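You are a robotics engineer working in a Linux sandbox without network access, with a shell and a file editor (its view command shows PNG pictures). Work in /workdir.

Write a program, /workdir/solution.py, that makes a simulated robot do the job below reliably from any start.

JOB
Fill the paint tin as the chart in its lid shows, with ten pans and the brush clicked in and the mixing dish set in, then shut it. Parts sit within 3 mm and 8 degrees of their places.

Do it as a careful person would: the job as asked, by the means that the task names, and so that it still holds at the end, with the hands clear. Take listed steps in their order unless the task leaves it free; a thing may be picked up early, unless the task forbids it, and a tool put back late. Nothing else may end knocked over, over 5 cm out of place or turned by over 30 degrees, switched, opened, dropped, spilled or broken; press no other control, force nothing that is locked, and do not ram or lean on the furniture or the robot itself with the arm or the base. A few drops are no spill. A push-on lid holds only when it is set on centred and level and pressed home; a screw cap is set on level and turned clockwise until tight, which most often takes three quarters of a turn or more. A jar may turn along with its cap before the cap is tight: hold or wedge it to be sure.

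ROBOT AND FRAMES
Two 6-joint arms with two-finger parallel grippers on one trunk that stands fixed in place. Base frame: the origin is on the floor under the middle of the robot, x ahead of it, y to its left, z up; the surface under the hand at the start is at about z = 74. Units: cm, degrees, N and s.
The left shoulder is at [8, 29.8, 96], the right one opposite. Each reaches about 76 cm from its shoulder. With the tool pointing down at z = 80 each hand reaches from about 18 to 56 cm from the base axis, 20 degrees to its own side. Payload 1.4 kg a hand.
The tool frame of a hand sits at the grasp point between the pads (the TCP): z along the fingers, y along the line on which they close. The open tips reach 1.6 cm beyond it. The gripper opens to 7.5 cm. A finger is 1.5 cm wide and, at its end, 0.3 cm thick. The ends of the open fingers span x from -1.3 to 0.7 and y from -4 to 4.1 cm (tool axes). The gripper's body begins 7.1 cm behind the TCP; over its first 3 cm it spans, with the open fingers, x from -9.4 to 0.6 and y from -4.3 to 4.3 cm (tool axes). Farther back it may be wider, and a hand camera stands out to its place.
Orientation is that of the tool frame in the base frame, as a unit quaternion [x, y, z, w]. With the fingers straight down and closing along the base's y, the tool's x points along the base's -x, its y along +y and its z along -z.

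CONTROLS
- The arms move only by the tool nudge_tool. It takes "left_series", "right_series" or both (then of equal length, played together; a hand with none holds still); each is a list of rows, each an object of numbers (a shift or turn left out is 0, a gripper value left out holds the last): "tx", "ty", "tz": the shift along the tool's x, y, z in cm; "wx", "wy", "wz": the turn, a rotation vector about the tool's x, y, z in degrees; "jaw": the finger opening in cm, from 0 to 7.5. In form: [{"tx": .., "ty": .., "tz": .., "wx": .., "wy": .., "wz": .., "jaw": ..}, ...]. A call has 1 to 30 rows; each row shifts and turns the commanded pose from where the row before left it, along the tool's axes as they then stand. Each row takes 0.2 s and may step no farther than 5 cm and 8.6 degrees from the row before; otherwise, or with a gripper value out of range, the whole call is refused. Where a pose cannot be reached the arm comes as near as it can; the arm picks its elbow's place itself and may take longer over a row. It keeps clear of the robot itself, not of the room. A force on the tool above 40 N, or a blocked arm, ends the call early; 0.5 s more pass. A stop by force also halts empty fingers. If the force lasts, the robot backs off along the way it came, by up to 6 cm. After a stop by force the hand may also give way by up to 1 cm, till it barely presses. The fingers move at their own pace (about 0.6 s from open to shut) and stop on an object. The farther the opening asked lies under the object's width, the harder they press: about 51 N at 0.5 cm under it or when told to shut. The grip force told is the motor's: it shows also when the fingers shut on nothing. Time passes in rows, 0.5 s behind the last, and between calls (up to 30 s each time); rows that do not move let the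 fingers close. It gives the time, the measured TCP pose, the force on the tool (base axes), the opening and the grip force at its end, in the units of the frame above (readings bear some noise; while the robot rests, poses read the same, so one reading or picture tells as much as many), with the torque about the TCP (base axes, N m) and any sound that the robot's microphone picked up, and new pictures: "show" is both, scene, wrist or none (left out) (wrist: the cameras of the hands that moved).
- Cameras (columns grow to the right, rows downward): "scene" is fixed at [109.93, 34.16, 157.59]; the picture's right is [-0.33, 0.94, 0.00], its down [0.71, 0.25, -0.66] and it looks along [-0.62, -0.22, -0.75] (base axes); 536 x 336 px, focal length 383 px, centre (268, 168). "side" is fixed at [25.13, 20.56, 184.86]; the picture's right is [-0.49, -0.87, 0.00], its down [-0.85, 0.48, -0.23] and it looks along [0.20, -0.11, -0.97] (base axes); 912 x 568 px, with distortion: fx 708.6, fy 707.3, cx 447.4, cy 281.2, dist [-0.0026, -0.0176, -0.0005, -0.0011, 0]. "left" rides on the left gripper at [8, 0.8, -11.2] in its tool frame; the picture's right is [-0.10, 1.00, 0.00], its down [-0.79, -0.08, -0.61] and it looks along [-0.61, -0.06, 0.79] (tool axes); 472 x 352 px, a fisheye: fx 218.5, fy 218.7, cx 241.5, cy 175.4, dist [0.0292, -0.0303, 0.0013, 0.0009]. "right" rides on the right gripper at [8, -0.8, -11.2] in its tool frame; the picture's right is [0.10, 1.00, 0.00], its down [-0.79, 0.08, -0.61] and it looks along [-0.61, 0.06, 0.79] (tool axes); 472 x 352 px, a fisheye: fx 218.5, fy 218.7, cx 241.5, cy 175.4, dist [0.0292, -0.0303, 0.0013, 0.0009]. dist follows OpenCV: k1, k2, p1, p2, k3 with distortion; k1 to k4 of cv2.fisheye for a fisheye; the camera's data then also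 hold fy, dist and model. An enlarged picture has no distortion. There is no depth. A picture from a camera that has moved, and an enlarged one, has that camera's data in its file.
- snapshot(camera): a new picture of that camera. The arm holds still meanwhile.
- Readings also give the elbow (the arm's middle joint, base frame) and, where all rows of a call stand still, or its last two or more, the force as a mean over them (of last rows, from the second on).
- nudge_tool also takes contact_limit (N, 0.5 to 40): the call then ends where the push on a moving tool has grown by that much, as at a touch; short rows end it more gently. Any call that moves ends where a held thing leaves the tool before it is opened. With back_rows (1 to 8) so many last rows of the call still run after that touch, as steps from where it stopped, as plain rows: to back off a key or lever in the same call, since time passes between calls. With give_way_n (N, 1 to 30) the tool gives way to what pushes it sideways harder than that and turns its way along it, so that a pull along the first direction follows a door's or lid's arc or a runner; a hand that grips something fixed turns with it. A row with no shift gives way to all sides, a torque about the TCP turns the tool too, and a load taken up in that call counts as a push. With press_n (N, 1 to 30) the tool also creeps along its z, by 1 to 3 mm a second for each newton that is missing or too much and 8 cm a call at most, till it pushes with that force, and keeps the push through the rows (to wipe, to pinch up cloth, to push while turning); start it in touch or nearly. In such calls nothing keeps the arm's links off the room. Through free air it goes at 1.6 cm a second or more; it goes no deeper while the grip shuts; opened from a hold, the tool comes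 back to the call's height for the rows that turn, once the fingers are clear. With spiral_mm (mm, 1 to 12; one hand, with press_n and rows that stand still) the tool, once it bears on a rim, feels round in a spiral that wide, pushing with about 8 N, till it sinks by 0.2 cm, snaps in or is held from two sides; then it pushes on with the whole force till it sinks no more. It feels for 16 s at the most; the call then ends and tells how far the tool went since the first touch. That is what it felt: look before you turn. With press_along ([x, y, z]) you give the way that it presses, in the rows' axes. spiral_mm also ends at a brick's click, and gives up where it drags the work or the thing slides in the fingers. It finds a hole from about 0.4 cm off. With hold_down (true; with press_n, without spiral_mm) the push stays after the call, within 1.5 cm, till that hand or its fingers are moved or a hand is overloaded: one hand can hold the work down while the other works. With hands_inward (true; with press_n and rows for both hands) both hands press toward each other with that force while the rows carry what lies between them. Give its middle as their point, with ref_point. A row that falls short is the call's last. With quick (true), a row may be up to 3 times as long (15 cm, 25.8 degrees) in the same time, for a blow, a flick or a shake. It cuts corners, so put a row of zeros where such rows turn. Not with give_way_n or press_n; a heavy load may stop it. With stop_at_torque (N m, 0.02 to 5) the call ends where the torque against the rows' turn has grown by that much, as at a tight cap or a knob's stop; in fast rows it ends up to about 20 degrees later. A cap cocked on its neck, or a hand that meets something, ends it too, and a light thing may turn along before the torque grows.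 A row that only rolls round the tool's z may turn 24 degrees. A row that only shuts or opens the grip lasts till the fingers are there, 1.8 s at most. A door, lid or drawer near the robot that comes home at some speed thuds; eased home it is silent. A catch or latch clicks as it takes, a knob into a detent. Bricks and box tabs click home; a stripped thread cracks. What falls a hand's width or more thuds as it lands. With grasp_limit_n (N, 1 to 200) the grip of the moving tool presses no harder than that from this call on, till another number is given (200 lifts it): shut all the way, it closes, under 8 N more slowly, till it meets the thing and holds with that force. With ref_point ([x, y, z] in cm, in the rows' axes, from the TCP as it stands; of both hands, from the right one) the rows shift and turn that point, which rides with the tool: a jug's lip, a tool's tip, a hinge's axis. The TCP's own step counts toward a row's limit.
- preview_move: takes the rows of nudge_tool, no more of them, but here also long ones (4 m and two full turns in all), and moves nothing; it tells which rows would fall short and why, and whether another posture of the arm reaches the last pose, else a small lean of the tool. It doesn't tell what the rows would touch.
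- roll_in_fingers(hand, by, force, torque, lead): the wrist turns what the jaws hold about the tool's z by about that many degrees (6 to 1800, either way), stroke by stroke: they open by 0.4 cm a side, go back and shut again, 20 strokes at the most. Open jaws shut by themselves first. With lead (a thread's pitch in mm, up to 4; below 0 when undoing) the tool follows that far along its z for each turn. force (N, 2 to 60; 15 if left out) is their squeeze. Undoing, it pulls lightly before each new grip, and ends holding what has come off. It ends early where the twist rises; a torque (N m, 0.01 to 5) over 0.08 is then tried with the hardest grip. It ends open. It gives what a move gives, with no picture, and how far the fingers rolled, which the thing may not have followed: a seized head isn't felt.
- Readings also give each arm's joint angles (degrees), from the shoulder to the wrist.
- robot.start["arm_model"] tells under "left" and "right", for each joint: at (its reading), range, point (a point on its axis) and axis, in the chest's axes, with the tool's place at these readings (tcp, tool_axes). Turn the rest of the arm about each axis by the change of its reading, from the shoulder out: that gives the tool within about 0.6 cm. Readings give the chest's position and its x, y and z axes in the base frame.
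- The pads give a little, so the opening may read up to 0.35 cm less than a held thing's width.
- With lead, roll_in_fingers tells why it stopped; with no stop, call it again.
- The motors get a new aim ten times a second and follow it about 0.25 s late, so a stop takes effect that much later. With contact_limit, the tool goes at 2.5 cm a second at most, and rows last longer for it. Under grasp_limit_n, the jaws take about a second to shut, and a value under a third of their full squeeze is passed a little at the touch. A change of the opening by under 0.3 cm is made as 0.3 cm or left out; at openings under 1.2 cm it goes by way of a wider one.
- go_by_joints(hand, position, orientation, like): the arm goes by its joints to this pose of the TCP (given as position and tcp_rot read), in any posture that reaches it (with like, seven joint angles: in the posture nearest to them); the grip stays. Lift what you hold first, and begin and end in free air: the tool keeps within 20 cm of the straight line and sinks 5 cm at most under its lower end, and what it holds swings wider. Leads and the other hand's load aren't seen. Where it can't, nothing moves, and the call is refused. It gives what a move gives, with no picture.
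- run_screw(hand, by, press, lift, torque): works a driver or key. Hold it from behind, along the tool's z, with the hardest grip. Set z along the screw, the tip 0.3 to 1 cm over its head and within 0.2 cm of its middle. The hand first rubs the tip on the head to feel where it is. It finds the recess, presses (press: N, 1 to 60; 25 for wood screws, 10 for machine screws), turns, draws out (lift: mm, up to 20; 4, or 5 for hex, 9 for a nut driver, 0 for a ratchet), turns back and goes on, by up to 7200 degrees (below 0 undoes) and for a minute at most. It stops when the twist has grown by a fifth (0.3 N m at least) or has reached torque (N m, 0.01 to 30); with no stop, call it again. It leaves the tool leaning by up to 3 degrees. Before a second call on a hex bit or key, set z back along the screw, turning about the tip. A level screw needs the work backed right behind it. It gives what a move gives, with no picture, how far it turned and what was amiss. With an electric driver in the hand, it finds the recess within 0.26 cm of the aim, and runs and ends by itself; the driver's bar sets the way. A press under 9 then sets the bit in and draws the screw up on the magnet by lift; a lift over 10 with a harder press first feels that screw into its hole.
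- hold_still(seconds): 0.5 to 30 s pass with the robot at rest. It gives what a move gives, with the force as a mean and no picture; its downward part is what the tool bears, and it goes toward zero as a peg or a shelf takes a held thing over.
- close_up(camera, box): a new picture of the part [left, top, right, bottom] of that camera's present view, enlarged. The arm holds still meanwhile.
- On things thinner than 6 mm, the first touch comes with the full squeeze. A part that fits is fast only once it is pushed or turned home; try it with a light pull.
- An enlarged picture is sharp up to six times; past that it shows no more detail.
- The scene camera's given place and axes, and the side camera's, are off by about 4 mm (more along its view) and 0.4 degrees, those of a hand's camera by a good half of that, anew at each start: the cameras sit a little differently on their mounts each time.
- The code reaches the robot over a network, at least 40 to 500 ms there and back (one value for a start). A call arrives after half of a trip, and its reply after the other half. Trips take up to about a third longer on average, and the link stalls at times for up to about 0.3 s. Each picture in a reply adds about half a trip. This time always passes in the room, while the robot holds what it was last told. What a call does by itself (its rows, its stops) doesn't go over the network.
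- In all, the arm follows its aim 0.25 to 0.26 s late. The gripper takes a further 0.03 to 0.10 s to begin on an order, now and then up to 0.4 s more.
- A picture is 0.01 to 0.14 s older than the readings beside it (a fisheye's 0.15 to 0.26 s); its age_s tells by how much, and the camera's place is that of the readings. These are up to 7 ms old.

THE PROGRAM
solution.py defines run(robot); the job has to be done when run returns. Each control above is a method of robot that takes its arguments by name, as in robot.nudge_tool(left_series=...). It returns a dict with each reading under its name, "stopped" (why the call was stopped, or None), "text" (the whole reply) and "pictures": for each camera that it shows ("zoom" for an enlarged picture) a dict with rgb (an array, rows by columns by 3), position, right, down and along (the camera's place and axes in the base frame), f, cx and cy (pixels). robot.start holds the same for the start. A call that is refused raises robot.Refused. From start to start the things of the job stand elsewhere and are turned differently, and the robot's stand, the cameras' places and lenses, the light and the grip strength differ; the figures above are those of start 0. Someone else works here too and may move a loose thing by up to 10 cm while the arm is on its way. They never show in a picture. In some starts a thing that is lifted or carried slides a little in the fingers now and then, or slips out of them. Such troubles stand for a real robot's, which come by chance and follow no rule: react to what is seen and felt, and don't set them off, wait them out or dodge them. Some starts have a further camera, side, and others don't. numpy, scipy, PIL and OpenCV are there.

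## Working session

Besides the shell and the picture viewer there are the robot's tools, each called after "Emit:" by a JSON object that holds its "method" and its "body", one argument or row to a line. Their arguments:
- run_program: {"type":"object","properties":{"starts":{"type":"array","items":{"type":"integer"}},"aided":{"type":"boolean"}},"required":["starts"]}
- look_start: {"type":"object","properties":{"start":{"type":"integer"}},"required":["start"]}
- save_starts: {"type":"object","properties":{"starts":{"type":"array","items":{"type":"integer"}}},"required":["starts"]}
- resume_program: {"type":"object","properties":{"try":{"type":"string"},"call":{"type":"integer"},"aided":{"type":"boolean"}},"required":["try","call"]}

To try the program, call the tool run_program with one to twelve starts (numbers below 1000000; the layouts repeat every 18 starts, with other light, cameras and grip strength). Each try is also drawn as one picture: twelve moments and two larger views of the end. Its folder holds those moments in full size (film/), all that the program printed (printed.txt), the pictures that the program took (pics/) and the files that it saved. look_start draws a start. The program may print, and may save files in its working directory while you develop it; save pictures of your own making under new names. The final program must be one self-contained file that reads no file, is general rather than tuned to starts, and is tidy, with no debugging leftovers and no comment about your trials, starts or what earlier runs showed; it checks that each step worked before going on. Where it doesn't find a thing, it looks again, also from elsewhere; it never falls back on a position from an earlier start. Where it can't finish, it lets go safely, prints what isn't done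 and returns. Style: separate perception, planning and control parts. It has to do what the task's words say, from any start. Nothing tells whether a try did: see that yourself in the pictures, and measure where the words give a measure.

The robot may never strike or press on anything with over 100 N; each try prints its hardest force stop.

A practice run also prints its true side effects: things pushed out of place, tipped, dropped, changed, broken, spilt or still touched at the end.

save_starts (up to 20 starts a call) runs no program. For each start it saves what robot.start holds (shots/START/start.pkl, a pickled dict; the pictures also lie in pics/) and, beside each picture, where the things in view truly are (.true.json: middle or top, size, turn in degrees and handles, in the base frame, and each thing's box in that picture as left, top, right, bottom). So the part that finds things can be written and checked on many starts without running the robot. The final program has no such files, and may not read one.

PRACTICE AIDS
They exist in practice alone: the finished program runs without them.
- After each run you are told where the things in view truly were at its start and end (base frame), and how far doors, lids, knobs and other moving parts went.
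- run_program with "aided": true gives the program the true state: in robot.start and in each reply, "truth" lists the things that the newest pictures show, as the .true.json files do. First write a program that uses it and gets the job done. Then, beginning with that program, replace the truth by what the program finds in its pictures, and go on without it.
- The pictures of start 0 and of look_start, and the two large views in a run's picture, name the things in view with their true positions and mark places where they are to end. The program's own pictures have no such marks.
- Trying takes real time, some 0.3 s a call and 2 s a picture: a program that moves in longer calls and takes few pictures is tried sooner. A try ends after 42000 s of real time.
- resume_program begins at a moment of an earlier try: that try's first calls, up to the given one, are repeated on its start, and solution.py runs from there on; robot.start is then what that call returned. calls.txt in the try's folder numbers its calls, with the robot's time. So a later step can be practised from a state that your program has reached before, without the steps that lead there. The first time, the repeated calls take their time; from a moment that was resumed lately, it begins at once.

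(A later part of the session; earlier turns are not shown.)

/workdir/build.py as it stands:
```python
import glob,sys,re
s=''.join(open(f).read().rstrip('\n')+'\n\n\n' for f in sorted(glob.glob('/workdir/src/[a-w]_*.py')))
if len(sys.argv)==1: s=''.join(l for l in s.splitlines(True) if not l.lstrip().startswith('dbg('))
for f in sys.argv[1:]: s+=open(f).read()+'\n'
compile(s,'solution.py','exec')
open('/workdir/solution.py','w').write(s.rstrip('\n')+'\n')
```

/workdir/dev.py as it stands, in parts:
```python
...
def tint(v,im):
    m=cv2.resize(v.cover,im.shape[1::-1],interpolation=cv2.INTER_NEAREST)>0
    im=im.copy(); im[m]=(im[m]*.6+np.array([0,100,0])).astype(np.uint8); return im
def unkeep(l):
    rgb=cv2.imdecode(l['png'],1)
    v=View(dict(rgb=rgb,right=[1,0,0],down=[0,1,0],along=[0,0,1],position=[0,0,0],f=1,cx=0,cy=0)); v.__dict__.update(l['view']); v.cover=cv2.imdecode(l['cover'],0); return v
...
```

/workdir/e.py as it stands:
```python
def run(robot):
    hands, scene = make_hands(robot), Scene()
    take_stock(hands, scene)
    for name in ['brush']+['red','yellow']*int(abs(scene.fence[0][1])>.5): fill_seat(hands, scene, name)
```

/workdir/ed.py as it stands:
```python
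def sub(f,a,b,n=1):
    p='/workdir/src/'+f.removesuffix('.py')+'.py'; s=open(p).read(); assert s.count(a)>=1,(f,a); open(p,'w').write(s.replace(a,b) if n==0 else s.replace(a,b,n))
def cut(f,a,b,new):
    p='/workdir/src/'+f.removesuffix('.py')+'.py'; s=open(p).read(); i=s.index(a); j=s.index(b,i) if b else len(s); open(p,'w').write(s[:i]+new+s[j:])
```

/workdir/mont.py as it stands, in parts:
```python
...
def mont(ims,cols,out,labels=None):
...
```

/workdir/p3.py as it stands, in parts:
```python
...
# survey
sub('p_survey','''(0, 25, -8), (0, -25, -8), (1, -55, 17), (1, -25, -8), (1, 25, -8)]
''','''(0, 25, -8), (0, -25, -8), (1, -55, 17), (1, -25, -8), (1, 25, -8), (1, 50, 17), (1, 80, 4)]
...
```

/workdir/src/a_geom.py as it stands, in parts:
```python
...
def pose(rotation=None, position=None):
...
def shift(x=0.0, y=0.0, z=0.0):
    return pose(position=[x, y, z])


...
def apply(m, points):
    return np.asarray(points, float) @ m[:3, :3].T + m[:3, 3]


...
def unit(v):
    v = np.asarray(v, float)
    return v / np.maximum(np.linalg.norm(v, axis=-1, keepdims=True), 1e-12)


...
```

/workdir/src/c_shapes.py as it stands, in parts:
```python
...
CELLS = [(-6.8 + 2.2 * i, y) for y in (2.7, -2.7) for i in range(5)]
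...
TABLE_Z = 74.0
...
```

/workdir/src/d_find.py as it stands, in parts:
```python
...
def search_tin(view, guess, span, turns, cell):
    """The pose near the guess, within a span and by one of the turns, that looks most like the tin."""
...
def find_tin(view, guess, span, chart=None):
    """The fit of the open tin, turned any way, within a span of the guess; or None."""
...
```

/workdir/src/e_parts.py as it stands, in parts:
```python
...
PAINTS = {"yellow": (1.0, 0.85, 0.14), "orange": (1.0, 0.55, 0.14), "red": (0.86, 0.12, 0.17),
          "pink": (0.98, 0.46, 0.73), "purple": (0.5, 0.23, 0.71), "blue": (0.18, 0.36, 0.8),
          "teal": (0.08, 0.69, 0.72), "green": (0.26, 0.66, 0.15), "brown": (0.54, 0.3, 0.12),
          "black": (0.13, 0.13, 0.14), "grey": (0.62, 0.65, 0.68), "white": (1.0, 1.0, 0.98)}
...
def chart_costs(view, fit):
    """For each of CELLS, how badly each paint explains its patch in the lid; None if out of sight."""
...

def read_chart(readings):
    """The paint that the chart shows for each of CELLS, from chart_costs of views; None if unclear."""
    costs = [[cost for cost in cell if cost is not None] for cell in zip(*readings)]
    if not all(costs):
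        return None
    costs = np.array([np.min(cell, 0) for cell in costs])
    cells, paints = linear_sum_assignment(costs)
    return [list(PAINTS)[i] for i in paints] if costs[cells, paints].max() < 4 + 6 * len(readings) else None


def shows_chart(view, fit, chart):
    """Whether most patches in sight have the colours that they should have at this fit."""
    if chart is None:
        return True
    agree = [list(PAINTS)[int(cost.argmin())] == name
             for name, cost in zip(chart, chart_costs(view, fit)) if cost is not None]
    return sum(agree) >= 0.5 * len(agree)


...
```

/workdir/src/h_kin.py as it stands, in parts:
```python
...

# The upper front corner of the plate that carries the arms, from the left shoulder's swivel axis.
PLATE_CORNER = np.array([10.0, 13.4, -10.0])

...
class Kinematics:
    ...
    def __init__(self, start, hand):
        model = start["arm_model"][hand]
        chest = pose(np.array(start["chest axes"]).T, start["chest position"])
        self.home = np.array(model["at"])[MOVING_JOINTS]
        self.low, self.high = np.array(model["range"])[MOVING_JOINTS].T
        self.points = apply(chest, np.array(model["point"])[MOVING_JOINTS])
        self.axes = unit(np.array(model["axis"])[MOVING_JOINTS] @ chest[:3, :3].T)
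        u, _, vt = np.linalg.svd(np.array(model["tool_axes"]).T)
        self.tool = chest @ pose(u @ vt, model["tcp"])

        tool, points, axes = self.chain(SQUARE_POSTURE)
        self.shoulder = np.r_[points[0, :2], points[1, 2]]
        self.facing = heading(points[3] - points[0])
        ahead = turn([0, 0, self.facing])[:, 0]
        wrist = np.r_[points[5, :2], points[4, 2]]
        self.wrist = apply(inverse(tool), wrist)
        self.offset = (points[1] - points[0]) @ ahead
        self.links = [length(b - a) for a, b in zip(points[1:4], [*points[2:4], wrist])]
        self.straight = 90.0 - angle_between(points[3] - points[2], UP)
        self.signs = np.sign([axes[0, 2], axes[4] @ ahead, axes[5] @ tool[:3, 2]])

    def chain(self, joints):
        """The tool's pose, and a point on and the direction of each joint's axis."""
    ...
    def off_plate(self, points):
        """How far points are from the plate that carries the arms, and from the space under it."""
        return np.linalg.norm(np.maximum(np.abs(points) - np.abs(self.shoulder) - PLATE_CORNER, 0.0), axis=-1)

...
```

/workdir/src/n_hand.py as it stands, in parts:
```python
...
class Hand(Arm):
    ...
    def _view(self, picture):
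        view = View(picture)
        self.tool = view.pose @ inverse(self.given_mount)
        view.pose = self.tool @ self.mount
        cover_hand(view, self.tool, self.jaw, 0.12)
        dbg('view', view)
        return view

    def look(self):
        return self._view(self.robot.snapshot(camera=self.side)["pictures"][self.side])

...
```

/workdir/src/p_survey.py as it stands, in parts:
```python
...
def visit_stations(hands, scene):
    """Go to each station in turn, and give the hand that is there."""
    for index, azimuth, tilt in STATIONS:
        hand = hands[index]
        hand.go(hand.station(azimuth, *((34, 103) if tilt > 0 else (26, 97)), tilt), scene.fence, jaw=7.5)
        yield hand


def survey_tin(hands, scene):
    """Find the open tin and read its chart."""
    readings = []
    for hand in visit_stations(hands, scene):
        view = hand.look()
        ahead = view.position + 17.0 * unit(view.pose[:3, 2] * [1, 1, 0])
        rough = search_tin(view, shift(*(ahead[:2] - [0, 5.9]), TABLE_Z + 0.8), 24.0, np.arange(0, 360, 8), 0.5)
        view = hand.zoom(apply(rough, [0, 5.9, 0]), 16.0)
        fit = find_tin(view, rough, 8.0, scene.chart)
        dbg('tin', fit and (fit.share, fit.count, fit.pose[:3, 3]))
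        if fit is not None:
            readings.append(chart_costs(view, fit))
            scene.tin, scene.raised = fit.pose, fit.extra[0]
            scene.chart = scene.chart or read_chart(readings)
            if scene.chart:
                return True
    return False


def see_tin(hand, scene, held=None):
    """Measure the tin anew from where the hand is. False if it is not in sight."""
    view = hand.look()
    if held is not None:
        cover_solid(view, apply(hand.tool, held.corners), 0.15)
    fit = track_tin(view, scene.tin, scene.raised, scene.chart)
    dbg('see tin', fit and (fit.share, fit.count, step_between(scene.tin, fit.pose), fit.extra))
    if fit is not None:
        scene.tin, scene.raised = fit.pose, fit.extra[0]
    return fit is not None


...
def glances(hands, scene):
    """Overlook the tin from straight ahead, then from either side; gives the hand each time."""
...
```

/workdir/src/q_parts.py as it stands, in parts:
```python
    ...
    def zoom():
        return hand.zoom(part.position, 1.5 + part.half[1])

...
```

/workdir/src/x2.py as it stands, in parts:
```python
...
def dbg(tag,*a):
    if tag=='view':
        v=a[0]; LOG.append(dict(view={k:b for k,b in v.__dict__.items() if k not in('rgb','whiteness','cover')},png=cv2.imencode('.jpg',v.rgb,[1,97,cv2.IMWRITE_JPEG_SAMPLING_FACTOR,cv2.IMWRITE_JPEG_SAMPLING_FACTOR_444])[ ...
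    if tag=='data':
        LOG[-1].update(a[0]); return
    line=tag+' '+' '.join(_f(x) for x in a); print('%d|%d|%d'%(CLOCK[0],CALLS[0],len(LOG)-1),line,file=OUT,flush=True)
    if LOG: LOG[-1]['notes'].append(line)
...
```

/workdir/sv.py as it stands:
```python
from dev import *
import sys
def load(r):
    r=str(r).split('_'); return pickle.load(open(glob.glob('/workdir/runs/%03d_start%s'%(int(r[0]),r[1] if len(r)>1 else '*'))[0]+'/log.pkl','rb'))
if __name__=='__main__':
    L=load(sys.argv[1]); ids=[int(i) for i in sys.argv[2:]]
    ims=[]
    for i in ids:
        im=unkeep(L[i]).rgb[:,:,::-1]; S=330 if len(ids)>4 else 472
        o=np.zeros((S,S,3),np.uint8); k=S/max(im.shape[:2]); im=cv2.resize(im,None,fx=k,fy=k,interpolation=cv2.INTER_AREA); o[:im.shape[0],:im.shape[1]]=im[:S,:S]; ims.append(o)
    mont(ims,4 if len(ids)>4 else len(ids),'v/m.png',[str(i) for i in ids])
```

View /workdir/v/m1.png

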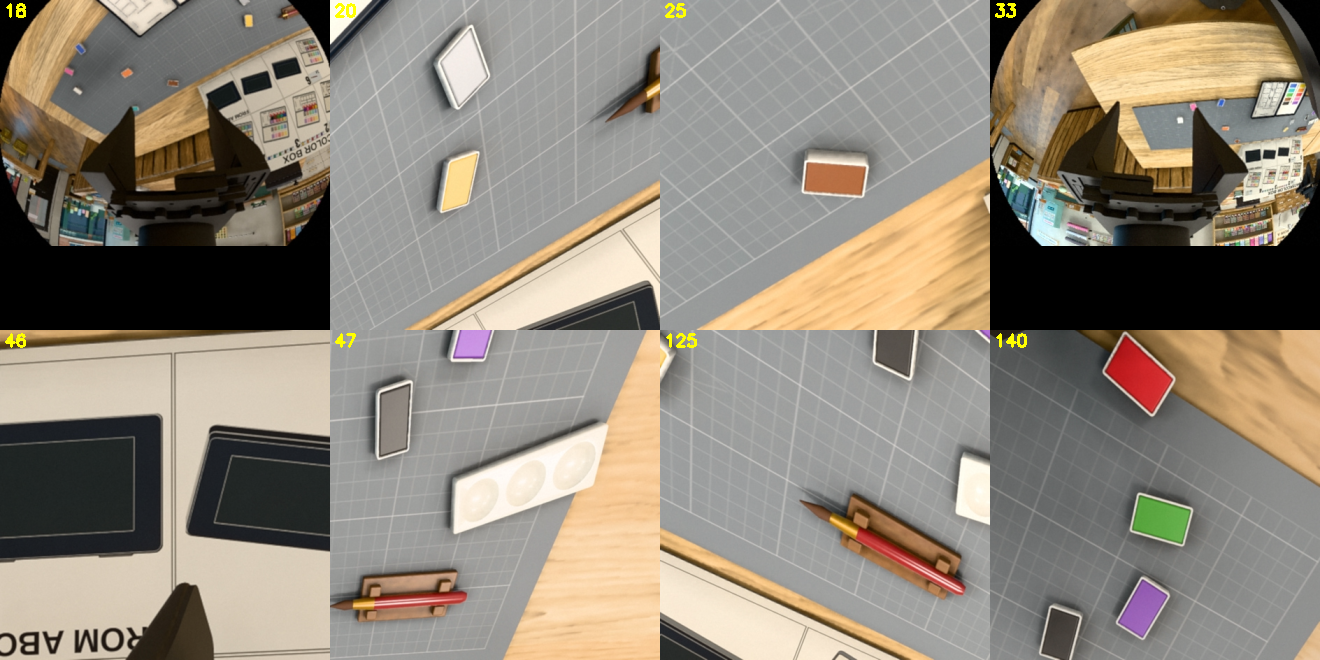

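View /workdir/v/m.png

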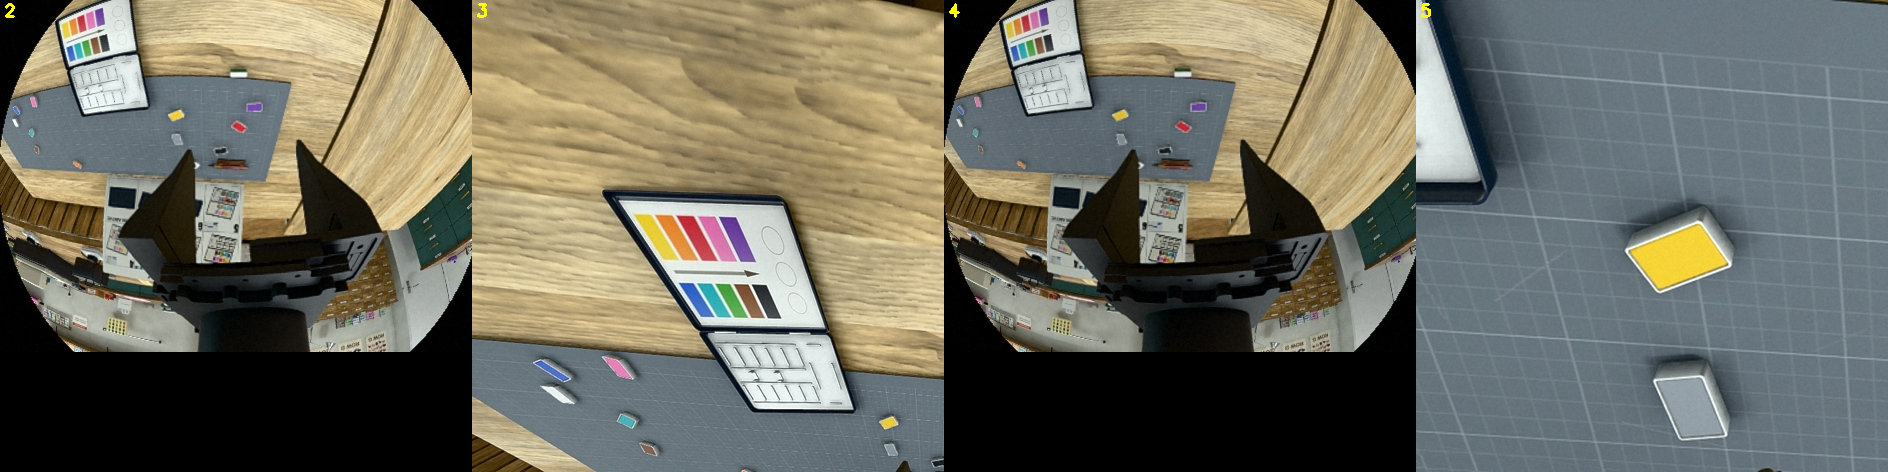

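```bash
cd /workdir && cat src/d_find.py; sed -n '/^def fit_edges/,$p' src/b_edges.py; grep -h " tin (" runs/0[23]*/dbg.txt runs/0[23]*/printed.txt | grep -v "see tin" | awk '{print $3}' | tr '\n' ' '
```

```text
# =============================================================================
# Perception: finding the tin
# =============================================================================


def tin_template(cell):
    """How white the open tin is from above, about its hinge, with zero mean."""
    x, y = np.meshgrid(np.arange(-9.0, 9.01, cell), np.arange(-12.0, 12.01, cell) + 5.9)
    white = np.zeros(x.shape, np.float32)
    white[(np.abs(x) < 8.45) & (np.abs(y) < 5.45)] = 0.8
    white[(np.abs(x) < 8.3) & (np.abs(y - LID_Y) < 5.3)] = 1.0
    for cell_x, cell_y in CELLS:
        white[(np.abs(x - cell_x) < 0.9) & (np.abs(y - LID_Y - cell_y) < 1.7)] = 0.1
    white -= ndimage.gaussian_filter(white, 1.5 / cell, mode="constant", cval=0.35)
    return white - white.mean()


def search_tin(view, guess, span, turns, cell):
    """The pose near the guess, within a span and by one of the turns, that looks most like the tin."""
    template = tin_template(cell)
    best, best_pose = -np.inf, guess
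    for angle in turns:
        hinge = guess @ shift(y=5.9) @ spin(z=angle)
        x_range, y_range = (-9.0 - span, 9.01 + span), (-12.0 - span, 12.01 + span)
        image, seen = view.plan_view(hinge @ shift(z=0.5), x_range, y_range, cell)
        white, seen = image.min(axis=2).astype(np.float32), seen.astype(np.float32)
        blurred = [cv2.GaussianBlur(a, (0, 0), 1.5 / cell) for a in (white * seen, seen)]
        detail = (white - blurred[0] / (blurred[1] + 1e-3)) * seen
        _, score, _, spot = cv2.minMaxLoc(cv2.matchTemplate(detail, template, cv2.TM_CCORR))
        if score > best:
            best, best_pose = score, hinge @ shift(spot[0] * cell - span, spot[1] * cell - span - 5.9)
    return best_pose


def fit_tin(view, guess, raised=0.0, reaches=(1.0, 0.8, 0.6, 0.45, 0.3, 0.2, 0.12, 0.1)):
    """The fit of the open tin. If its lid seems to have risen, the base is also sought from the lid."""
    def fit(start, widths):
        return fit_edges([(view, tin_edges)], start, [2, 2, 2, 6, 6, 6, 2], widths, [raised])

    fits = [fit(guess, reaches)]
    if abs(fits[0].extra[0] - raised) > 2.5:
        fits.append(fit(fits[0].pose @ lid_frame(fits[0].extra[0] - raised), reaches[-4:]))
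    return max(fits, key=lambda fit: fit.share)


def best_tin(view, guesses, raised, chart):
    """The first good fit of the open tin from any of the guesses, else the best fair one, or None."""
    fair = []
    for guess, options in guesses:
        fit = fit_tin(view, guess, raised, **options)
        if fit.share > 0.68 and fit.count > 80 and fit.pose[2, 2] > 0.9 and shows_chart(view, fit, chart):
            if fit.share > 0.85:
                return fit
            fair.append(fit)
    return max(fair, key=lambda fit: fit.share, default=None)


def find_tin(view, guess, span, chart=None):
    """The fit of the open tin, turned any way, within a span of the guess; or None."""
    def guesses():
        for height in (0.0, 2.0, -2.0, 4.0):
            rough = search_tin(view, shift(z=height) @ guess, span, np.arange(0, 360, 8), 0.5)
            for flip in (0, 180):
                flipped = rough @ HINGE @ spin(z=flip) @ inverse(HINGE)
                yield search_tin(view, flipped, 1.5, (-6, -3, 0, 3, 6), 0.25), {}

    return best_tin(view, guesses(), 0.0, chart)


def track_tin(view, guess, raised, chart):
    """The fit of the open tin, searched the more widely the less it is where it was; or None."""
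    def guesses():
        yield guess, {"reaches": (0.25, 0.2, 0.12, 0.1)}
        yield guess, {}
        for start in (guess, shift(z=TABLE_Z + 0.8 - guess[2, 3]) @ levelled(guess)):
            for height in (0.0, -1.7, 1.7):
                yield search_tin(view, shift(z=height) @ start, 4.5, (-8, -4, 0, 4, 8), 0.25), {}

    return best_tin(view, guesses(), raised, chart) or find_tin(view, guess, 13.0, chart)


def find_shut_tin(view, guess):
    """The fit of the shut tin, by the gold line on its lid, near the guess; or None."""
    cell, span = 0.2, 12.0
    scale = view.scale_at(apply(guess, [0, 0, LID_TOP]))
    red, _, blue = np.moveaxis(view.rgb.astype(np.float32), 2, 0)
    size = int(0.4 * scale + 4) | 1
    thin = cv2.morphologyEx((red - blue) / (red + blue + 60), cv2.MORPH_TOPHAT, np.ones((size, size)))
    lines = copy.copy(view)
    lines.rgb = cv2.GaussianBlur(np.clip(thin, 0.05, 0.2) - 0.05, (0, 0), 0.15 * scale)
    x, y = np.meshgrid(*(np.arange(-half - 1.4, half + 1.41, cell) for half in LABEL_HALF))
    beyond = np.maximum(np.abs(x) - LABEL_HALF[0], np.abs(y) - LABEL_HALF[1])
    template = (np.exp(-(beyond / 0.35) ** 2) - 0.4 * np.exp(-(beyond / 0.9) ** 2)).astype(np.float32)
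    found = []
    for height, angle in itertools.product((0.0, -1.3, 1.3), range(-40, 41, 4)):
        tin = levelled(guess) @ shift(z=height) @ spin(z=angle)
        ranges = [(-half - 1.4 - span, half + 1.41 + span) for half in LABEL_HALF]
        image, seen = lines.plan_view(tin @ shift(z=LID_TOP), *ranges, cell)
        _, score, _, spot = cv2.minMaxLoc(cv2.matchTemplate(image * seen, template, cv2.TM_CCORR))
        found.append((score, tin @ shift(*(np.array(spot) * cell - span))))
    sights = [(view.in_channel((thin - 0.02) / 0.4), label_edges)]
    fits = [fit_edges(sights, tin, [2, 2, 2, 1.5, 1.5, 6, 0.03], (0.6, 0.45, 0.3, 0.2, 0.15, 0.12), [2.0 / scale])
            for _, tin in sorted(found, key=lambda pair: -pair[0])[:3]]
    return max((fit for fit in fits if fit.share > 0.75 and fit.count > 75), key=lambda fit: fit.count, default=None)
def fit_edges(sights, guess, spread, reaches, extra=()):
    """Refine a model's pose, and its further parameters, on its edges in pictures.

    sights pairs each view with a function of (eye, extra) that gives the Edges seen from eye, in
    the model's frame. spread holds how far shift, turn and extra may stray from the guess;
    reaches the search widths, in cm.
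    """
    spread, extra = np.asarray(spread, float), np.asarray(extra, float)
    x = np.zeros(len(spread))
    for reach in reaches:
        current = moved(guess, x)
        matches = []
        for view, model in sights:
            eye = apply(inverse(current), view.position)
            edges = model(eye, extra + x[6:])
            width = np.clip(reach * view.scale_at(apply(current, edges.points.mean(0))), 1.5, 60.0)
            seen, spots, normals, weights = match_edges(view, edges.placed(current), width)
            points = edges.points[seen]
            drifts = [model(eye, extra + x[6:] + 0.01 * e).points[seen] - points
                      for e in np.eye(len(extra))]
            drifts = np.reshape(drifts, (len(extra), len(points), 3)) / 0.01
            matches.append((view, points, drifts, spots, normals, weights, width))
        base = x[6:].copy()

        def misses(x):
            m = moved(guess, x)
            return np.concatenate([
                np.sum((view.project(apply(m, points + np.tensordot(x[6:] - base, drifts, 1)))
                        - spots) * normals, 1)
                for view, points, drifts, spots, normals, _, _ in matches])

        weights = np.concatenate([m[5] for m in matches])
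        widths = np.concatenate([np.full(len(m[5]), m[6]) for m in matches])
        miss = misses(x)
        jacobian = np.column_stack([(misses(x + 1e-3 * e) - miss) / 1e-3 for e in np.eye(len(x))])
        step = np.zeros(len(x))
        for softness in (0.6, 0.4, 0.3, 0.3):
            noise = softness * widths
            w = weights / (1 + ((miss + jacobian @ step) / noise) ** 2) ** 2 / noise ** 2
            normal = jacobian.T @ (jacobian * w[:, None]) + np.diag(spread ** -2)
            step = -np.linalg.solve(normal, jacobian.T @ (w * miss) + x / spread ** 2)
        x = x + step
    agree = (np.abs(misses(x)) < np.maximum(0.9, 0.4 * widths)) & (weights > 0.1)
    return Fit(moved(guess, x), extra + x[6:], agree.sum() / max(len(agree), 1), int(agree.sum()),
               np.linalg.inv(normal))

(0.96 (0.87 (0.92 (1.00 (1.00 (1.00 (0.96 (0.87 (0.92 (1.00 (1.00 (1.00 (0.96 (1.00 (1.00 (0.70 (1.00 (1.00 (1.00 (0.94 (1.00 (1.00 (1.00 (1.00 (1.00 (1.00 (1.00 (1.00 (1.00 (1.00 (1.00 (1.00 (1.00 (1.00 (1.00 
```

```bash
cd /workdir && sed -n '/^def cover_solid/,$p' src/c_shapes.py; grep -h " tin (" runs/0[23]*/dbg.txt runs/0[23]*/printed.txt | grep -v "see tin" | awk '{print $4}' | tr '\n' ' '
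```

```text
def cover_solid(view, corners, margin):
    """Mark in a view the pixels that a convex solid hides, with a margin in cm."""
    pairs = np.array(list(itertools.combinations(corners, 2)))
    points = np.concatenate([pairs[:, 0] * t + pairs[:, 1] * (1 - t) for t in np.linspace(0, 1, 5)])
    hull = cv2.convexHull(np.clip(view.project(points), -4000, 4000).astype(np.int32))
    width = margin * view.scale_at(view.position + 12.0 * view.pose[:3, 2])
    cv2.fillConvexPoly(view.cover, hull, 1)
    cv2.polylines(view.cover, [hull], True, 1, max(1, int(2 * width)))


def cover_hand(view, tool, jaw, margin):
    """Mark in a hand camera's view what the hand itself hides."""
    for side in (-1, 1):
        for low, high in ((0.0, 2.8), (2.8, 8.7)):
            corners = finger_section(side, jaw, low) + finger_section(side, jaw, high)
            cover_solid(view, apply(tool, corners), margin)
    cover_solid(view, apply(tool @ shift(-4.4, 0, -8.5), box_corners([5.2, 5.6, 1.5])), margin)
395 397 171 368 308 368 394 397 170 368 308 368 394 308 368 208 338 412 349 212 240 286 338 351 412 308 351 412 338 352 412 338 412 338 338 
```

```bash
cd /workdir && cat > p5.py <<'E'
from ed import *
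cut('e_parts','def read_chart(readings):','def shows_chart(','''def read_chart(view, fit):
    """The paint that the chart shows for each of CELLS; None if that is unclear."""
    costs = chart_costs(view, fit)
    if fit.share < 0.85 or fit.count < 270 or any(cost is None for cost in costs):
        return None
    cells, paints = linear_sum_assignment(costs)
    return [list(PAINTS)[i] for i in paints] if np.array(costs)[cells, paints].max() < 18 else None


''')
cut('p_survey','def survey_tin(hands, scene):','def see_tin(','''def sight_tin(hand, scene):
    """Look for the open tin anywhere before the hand. Gives the view and the tin's fit or None."""
    view = hand.look()
    ahead = view.position + 17.0 * unit(view.pose[:3, 2] * [1, 1, 0])
    rough = search_tin(view, shift(*(ahead[:2] - [0, 5.9]), TABLE_Z + 0.8), 24.0, np.arange(0, 360, 8), 0.5)
    view = hand.zoom(apply(rough, [0, 5.9, 0]), 16.0)
    fit = find_tin(view, rough, 8.0, scene.chart)
    dbg('tin', fit and (fit.share, fit.count, fit.pose[:3, 3], read_chart(view, fit)))
    return view, fit if fit is not None and abs(fit.pose[2, 3] - TABLE_Z) < 6.0 else None


def survey_tin(hands, scene):
    """Find the open tin; if its chart is not known, read it until two views agree."""
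    charts = []
    for first in visit_stations(hands, scene):
        for hand in itertools.chain([first], glances(hands, scene)):
            view, fit = sight_tin(hand, scene)
            if fit is None:
                break
            scene.tin, scene.raised = fit.pose, fit.extra[0]
            charts.append(read_chart(view, fit))
            scene.chart = scene.chart or (charts[-1] if charts[-1] in charts[:-1] else None)
            if scene.chart:
                return True
    return False


''')
sub('c_shapes','''def cover_hand(''','''def cover_box(view, low, high):
    """Mark in a view the pixels that a large box hides, which stands square in the base frame."""
    rays = view.rays(np.stack(np.meshgrid(*(np.linspace(0, n - 1, 80) for n in view.size)), -1))
    reaches = (np.array([low, high])[:, None, None] - view.position) / (rays + 1e-9)
    hit = reaches.max(0).min(-1) > np.maximum(reaches.min(0).max(-1), 0.0)
    view.cover |= cv2.resize(hit.astype(np.uint8), view.cover.shape[::-1])


def cover_hand(''')
sub('h_kin','''        self.straight = 90.0''','''        self.plate = np.abs(self.shoulder) + PLATE_CORNER
        self.straight = 90.0''')
sub('h_kin','np.abs(points) - np.abs(self.shoulder) - PLATE_CORNER, 0.0)','np.abs(points) - self.plate, 0.0)')
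sub('h_kin','''# The upper front corner of the plate that carries the arms, from the left shoulder's swivel axis.
PLATE_CORNER = np.array([10.0, 13.4, -10.0])''','''# The plate that carries the arms: its upper front corner from the left shoulder, its depth and thickness.
PLATE_CORNER, PLATE_DEPTH, PLATE_THICKNESS = np.array([10.0, 13.4, -10.0]), 24.0, 6.0''')
sub('n_hand','''        cover_hand(view, self.tool, self.jaw, 0.12)
''','''        cover_hand(view, self.tool, self.jaw, 0.12)
        cover_box(view, self.kin.plate * [1, -1, 1] - [PLATE_DEPTH, 0, PLATE_THICKNESS], self.kin.plate)
''')
E
python3 p5.py; cat > t51.py <<'E'
from sv import *
import time
L=load('36_1'); ims=[]
for i in (16,17,140,139):
    v=unkeep(L[i]); t=time.time(); cover_box(v,[-8,-43.4,80],[16,43.4,86]); print(time.time()-t); ims.append(tint(v,v.rgb)[:,:,::-1])
mont(ims,4,'v/m.png')
E
python3 t51.py; python3 build.py e.py src/x2.py
```

```text
0.0018706321716308594
0.0009596347808837891
0.0009090900421142578
0.0008983612060546875
```

View /workdir/v/m.png

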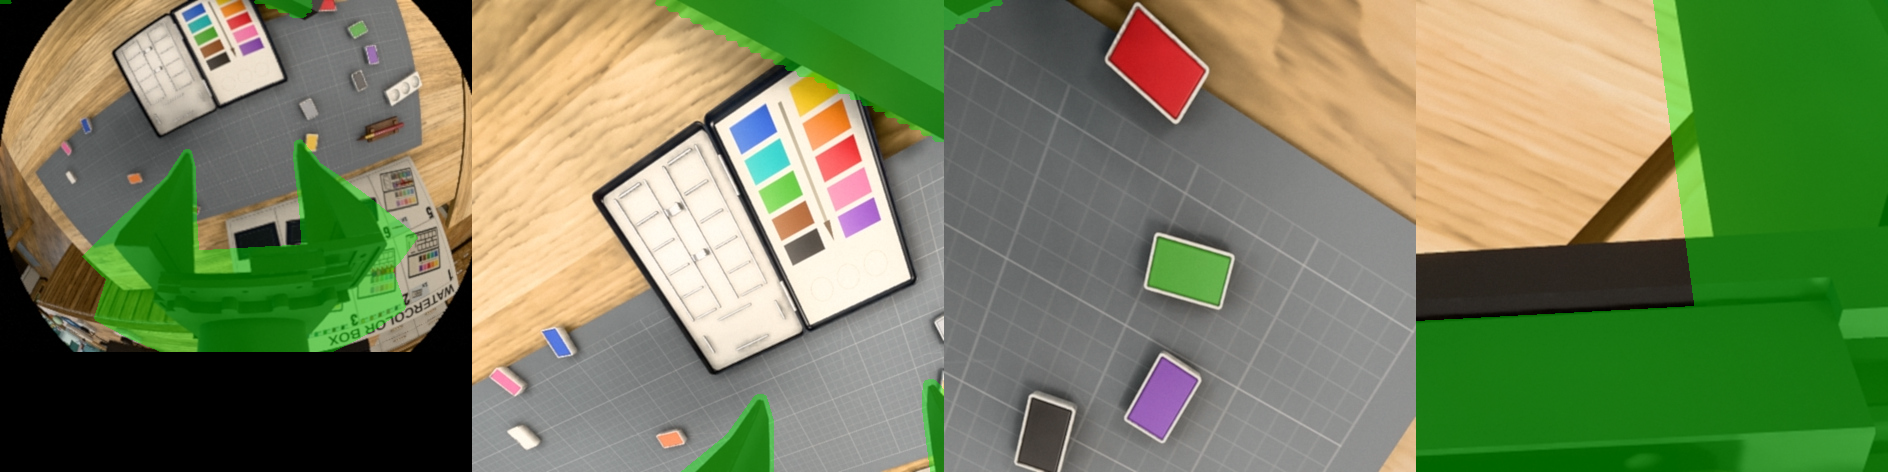

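Emit:
{"method": "run_program", "body": {
  "starts": [1,4,5,8],
  "aided": true
}}

```text
start 1: the program ran to its end; ended at 685 s after 510 calls; force stops 0; side effects: none; picture: runs/037_start1/film.png
truly, at the start (base frame, cm): paint tin middle [31.2, 26.7, 75.4], turned 45.0 degrees; mixing dish middle [15.8, 64.7, 75.3], turned 59.0 degrees; yellow paint pan middle [32.7, 53.4, 75.3], turned 112.0 degrees; orange paint pan middle [52.2, 25.1, 75.3], turned 36.0 degrees; red paint pan middle [11.3, 45.8, 75.3], turned -145.0 degrees; pink paint pan middle [51.5, 6.3, 75.3], turned 147.0 degrees; purple paint pan middle [14.6, 55.9, 75.3], turned 131.0 degrees; blue paint pan middle [44.2, 12.3, 75.3], turned 122.0 degrees; teal paint pan middle [66.6, 26.4, 75.3], turned 21.0 degrees; green paint pan middle [12.2, 51.9, 75.3], turned -122.0 degrees; brown paint pan middle [54.6, 38.2, 75.3], turned -179.0 degrees; black paint pan middle [19.6, 55.9, 75.3], turned 144.0 degrees; pocket brush middle [25.2, 64.5, 75.8], turned -46.0 degrees; paint tin lid middle [22.9, 35.0, 75.4], turned to 180.0 degrees (shut 0.0, open 180.0); grey work mat middle [43.9, 33.6, 74.4], turned -46.0 degrees; grey paint pan middle [27.7, 50.3, 75.3], turned -35.0 degrees
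truly, at the end (base frame, cm): paint tin middle [31.7, 26.6, 75.4], turned 47.0 degrees; mixing dish middle [15.8, 64.7, 75.3], turned 59.0 degrees; yellow paint pan middle [25.1, 23.4, 75.7], turned 47.0 degrees; orange paint pan middle [52.2, 25.1, 75.3], turned 36.0 degrees; red paint pan middle [28.0, 26.6, 75.7], turned 47.0 degrees; pink paint pan middle [51.5, 6.3, 75.3], turned 147.0 degrees; purple paint pan middle [14.6, 55.9, 75.3], turned 131.0 degrees; blue paint pan middle [44.2, 12.4, 75.3], turned 122.0 degrees; teal paint pan middle [66.6, 26.3, 75.3], turned 21.0 degrees; green paint pan middle [12.2, 51.9, 75.3], turned -123.0 degrees; brown paint pan middle [54.6, 38.2, 75.3], turned -179.0 degrees; black paint pan middle [19.6, 55.9, 75.3], turned 144.0 degrees; pocket brush middle [30.0, 24.7, 75.8], turned 47.0 degrees; paint tin lid middle [23.0, 34.6, 75.4], turned to 180.0 degrees (shut 0.0, open 180.0); grey work mat middle [43.9, 33.6, 74.4], turned -46.0 degrees; grey paint pan middle [27.7, 50.3, 75.3], turned -35.0 degrees
truly, parts that move: paint tin lid turns from 0 (shut) to 180 (open) degrees: 180 at the start, 180 to 180 on the way, 180 at the end

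start 4: the program ran to its end; ended at 122 s after 95 calls; force stops 0; side effects: none; picture: runs/037_start4/film.png
truly, at the start (base frame, cm): paint tin middle [51.7, 12.9, 75.4], turned -170.0 degrees; mixing dish middle [62.6, 27.9, 75.3], turned -6.0 degrees; yellow paint pan middle [52.7, 43.0, 75.3], turned -101.0 degrees; orange paint pan middle [56.0, -31.4, 75.3], turned -120.0 degrees; red paint pan middle [66.7, 17.4, 75.3], turned 180.0 degrees; pink paint pan middle [43.0, -8.6, 75.3], turned -30.0 degrees; purple paint pan middle [42.7, 41.7, 75.3], turned 143.0 degrees; blue paint pan middle [39.7, -14.1, 75.3], turned -53.0 degrees; teal paint pan middle [66.0, -13.3, 75.3], turned 157.0 degrees; green paint pan middle [46.9, 44.3, 75.3], turned 10.0 degrees; brown paint pan middle [57.3, -8.0, 75.3], turned -87.0 degrees; black paint pan middle [59.7, 50.1, 75.3], turned -30.0 degrees; pocket brush middle [63.1, 42.1, 75.8], turned -90.0 degrees; white paint pan middle [47.1, -22.8, 75.3], turned -92.0 degrees; grey paint pan middle [54.9, 30.2, 75.3], turned -80.0 degrees; brush rest middle [63.1, 42.9, 75.4], turned -90.0 degrees
truly, at the end (base frame, cm): paint tin middle [51.7, 12.9, 75.4], turned -170.0 degrees; mixing dish middle [62.6, 27.9, 75.3], turned -6.0 degrees; yellow paint pan middle [52.7, 43.0, 75.3], turned -101.0 degrees; orange paint pan middle [56.0, -31.4, 75.3], turned -120.0 degrees; red paint pan middle [66.7, 17.4, 75.3], turned 180.0 degrees; pink paint pan middle [43.0, -8.6, 75.3], turned -30.0 degrees; purple paint pan middle [42.7, 41.7, 75.3], turned 143.0 degrees; blue paint pan middle [39.7, -14.1, 75.3], turned -53.0 degrees; teal paint pan middle [66.0, -13.3, 75.3], turned 157.0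 degrees; green paint pan middle [46.9, 44.3, 75.3], turned 10.0 degrees; brown paint pan middle [57.3, -8.0, 75.3], turned -87.0 degrees; black paint pan middle [59.7, 50.1, 75.3], turned -30.0 degrees; pocket brush middle [54.2, 13.3, 75.8], turned -171.0 degrees; grey work mat middle [54.7, 7.0, 74.4], turned -90.0 degrees; paint tin lid middle [53.7, 1.2, 75.4], turned to 180.0 degrees (shut 0.0, open 180.0); grey paint pan middle [54.9, 30.2, 75.3], turned -80.0 degrees
truly, parts that move: paint tin lid turns from 0 (shut) to 180 (open) degrees: 180 at the start, 180 to 180 on the way, 180 at the end

start 5: the program ran to its end; ended at 120 s after 103 calls; force stops 0; side effects: none; picture: runs/037_start5/film.png
truly, at the start (base frame, cm): paint tin middle [39.6, 10.4, 75.4], turned -171.0 degrees; mixing dish middle [56.0, 48.1, 75.3], turned 96.0 degrees; yellow paint pan middle [58.2, 42.7, 75.3], turned 145.0 degrees; orange paint pan middle [60.0, -0.2, 75.3], turned 130.0 degrees; red paint pan middle [55.8, 32.6, 75.3], turned -98.0 degrees; pink paint pan middle [47.7, -31.9, 75.3], turned 121.0 degrees; purple paint pan middle [48.4, 42.5, 75.3], turned -23.0 degrees; blue paint pan middle [41.2, -11.1, 75.3], turned 148.0 degrees; teal paint pan middle [61.7, -7.8, 75.3], turned -93.0 degrees; green paint pan middle [47.6, 34.2, 75.3], turned -1.0 degrees; brown paint pan middle [56.9, -23.1, 75.3], turned -47.0 degrees; black paint pan middle [42.2, 38.3, 75.3], turned 57.0 degrees; pocket brush middle [63.7, 39.8, 75.8], turned -91.0 degrees; white paint pan middle [46.5, -24.7, 75.3], turned -93.0 degrees; grey paint pan middle [55.3, 28.1, 75.3], turned -81.0 degrees; brush rest middle [63.7, 40.6, 75.4], turned -91.0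 degrees
truly, at the end (base frame, cm): paint tin middle [39.6, 10.4, 75.4], turned -171.0 degrees; mixing dish middle [56.0, 48.1, 75.3], turned 96.0 degrees; yellow paint pan middle [58.2, 42.7, 75.3], turned 145.0 degrees; orange paint pan middle [60.0, -0.2, 75.3], turned 130.0 degrees; red paint pan middle [55.8, 32.6, 75.3], turned -98.0 degrees; pink paint pan middle [47.7, -31.9, 75.3], turned 121.0 degrees; purple paint pan middle [48.4, 42.5, 75.3], turned -23.0 degrees; blue paint pan middle [41.2, -11.1, 75.3], turned 148.0 degrees; teal paint pan middle [61.7, -7.8, 75.3], turned -93.0 degrees; green paint pan middle [47.6, 34.2, 75.3], turned -1.0 degrees; brown paint pan middle [56.9, -23.1, 75.3], turned -47.0 degrees; black paint pan middle [42.2, 38.3, 75.3], turned 57.0 degrees; pocket brush middle [42.0, 10.8, 75.8], turned -171.0 degrees; paint tin lid middle [41.5, -1.2, 75.4], turned to 180.0 degrees (shut 0.0, open 180.0); grey work mat middle [54.6, 4.9, 74.4], turned -91.0 degrees; grey paint pan middle [55.3, 28.1, 75.3], turned -81.0 degrees
truly, parts that move: paint tin lid turns from 0 (shut) to 180 (open) degrees: 180 at the start, 180 to 180 on the way, 180 at the end

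start 8: the program ran to its end; ended at 390 s after 272 calls; force stops 7, the hardest at 40 N; side effects: none; picture: runs/037_start8/film.png
truly, at the start (base frame, cm): paint tin middle [47.2, 9.3, 75.6], turned 94.0 degrees; mixing dish middle [71.5, 24.3, 75.3], turned 48.0 degrees; yellow paint pan middle [54.5, 23.8, 75.3], turned 27.0 degrees; orange paint pan middle [71.5, -10.5, 75.3], turned 134.0 degrees; red paint pan middle [56.8, 37.0, 75.3], turned 145.0 degrees; pink paint pan middle [48.1, -15.5, 75.3], turned 79.0 degrees; purple paint pan middle [51.6, 39.5, 75.3], turned 9.0 degrees; blue paint pan middle [49.4, -25.8, 75.3], turned 110.0 degrees; teal paint pan middle [58.1, -23.7, 75.3], turned -142.0 degrees; green paint pan middle [44.8, 35.9, 74.9], turned 164.0 degrees; brown paint pan middle [65.1, -26.2, 75.3], turned -118.0 degrees; black paint pan middle [64.1, 33.3, 75.3], turned -163.0 degrees; pocket brush middle [69.2, 35.2, 75.8], turned -90.0 degrees; paint tin lid middle [35.5, 8.5, 74.7], turned to 178.7 degrees (shut 0.0, open 180.0); white paint pan middle [53.6, -29.8, 75.3], turned -91.0 degrees; grey paint pan middle [61.1, 23.3, 75.3], turned -80.0 degrees
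truly, at the end (base frame, cm): paint tin middle [47.2, 9.3, 75.5], turned 94.0 degrees; mixing dish middle [71.5, 24.3, 75.3], turned 48.0 degrees; yellow paint pan middle [54.5, 23.8, 75.3], turned 27.0 degrees; orange paint pan middle [71.5, -10.5, 75.3], turned 134.0 degrees; red paint pan middle [56.8, 37.0, 75.3], turned 145.0 degrees; pink paint pan middle [48.1, -15.5, 75.3], turned 79.0 degrees; purple paint pan middle [51.6, 39.5, 75.3], turned 9.0 degrees; blue paint pan middle [49.4, -25.8, 75.3], turned 110.0 degrees; teal paint pan middle [58.1, -23.7, 75.3], turned -142.0 degrees; green paint pan middle [44.8, 35.9, 74.9], turned 164.0 degrees; brown paint pan middle [65.1, -26.2, 75.3], turned -118.0 degrees; black paint pan middle [63.3, 33.1, 75.3], turned -158.0 degrees; pocket brush middle [71.8, 35.5, 75.8], turned -82.0 degrees; grey paint pan middle [61.1, 23.3, 75.3], turned -80.0 degrees; brush rest middle [71.6, 36.2, 75.4], turned -82.0 degrees; paint tin lid middle [35.5, 8.5, 74.7], turned to 180.0 degrees (shut 0.0, open 180.0)
truly, parts that move: paint tin lid turns from 0 (shut) to 180 (open) degrees: 178.7 at the start, 178.7 to 180 on the way, 180 at the end
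```

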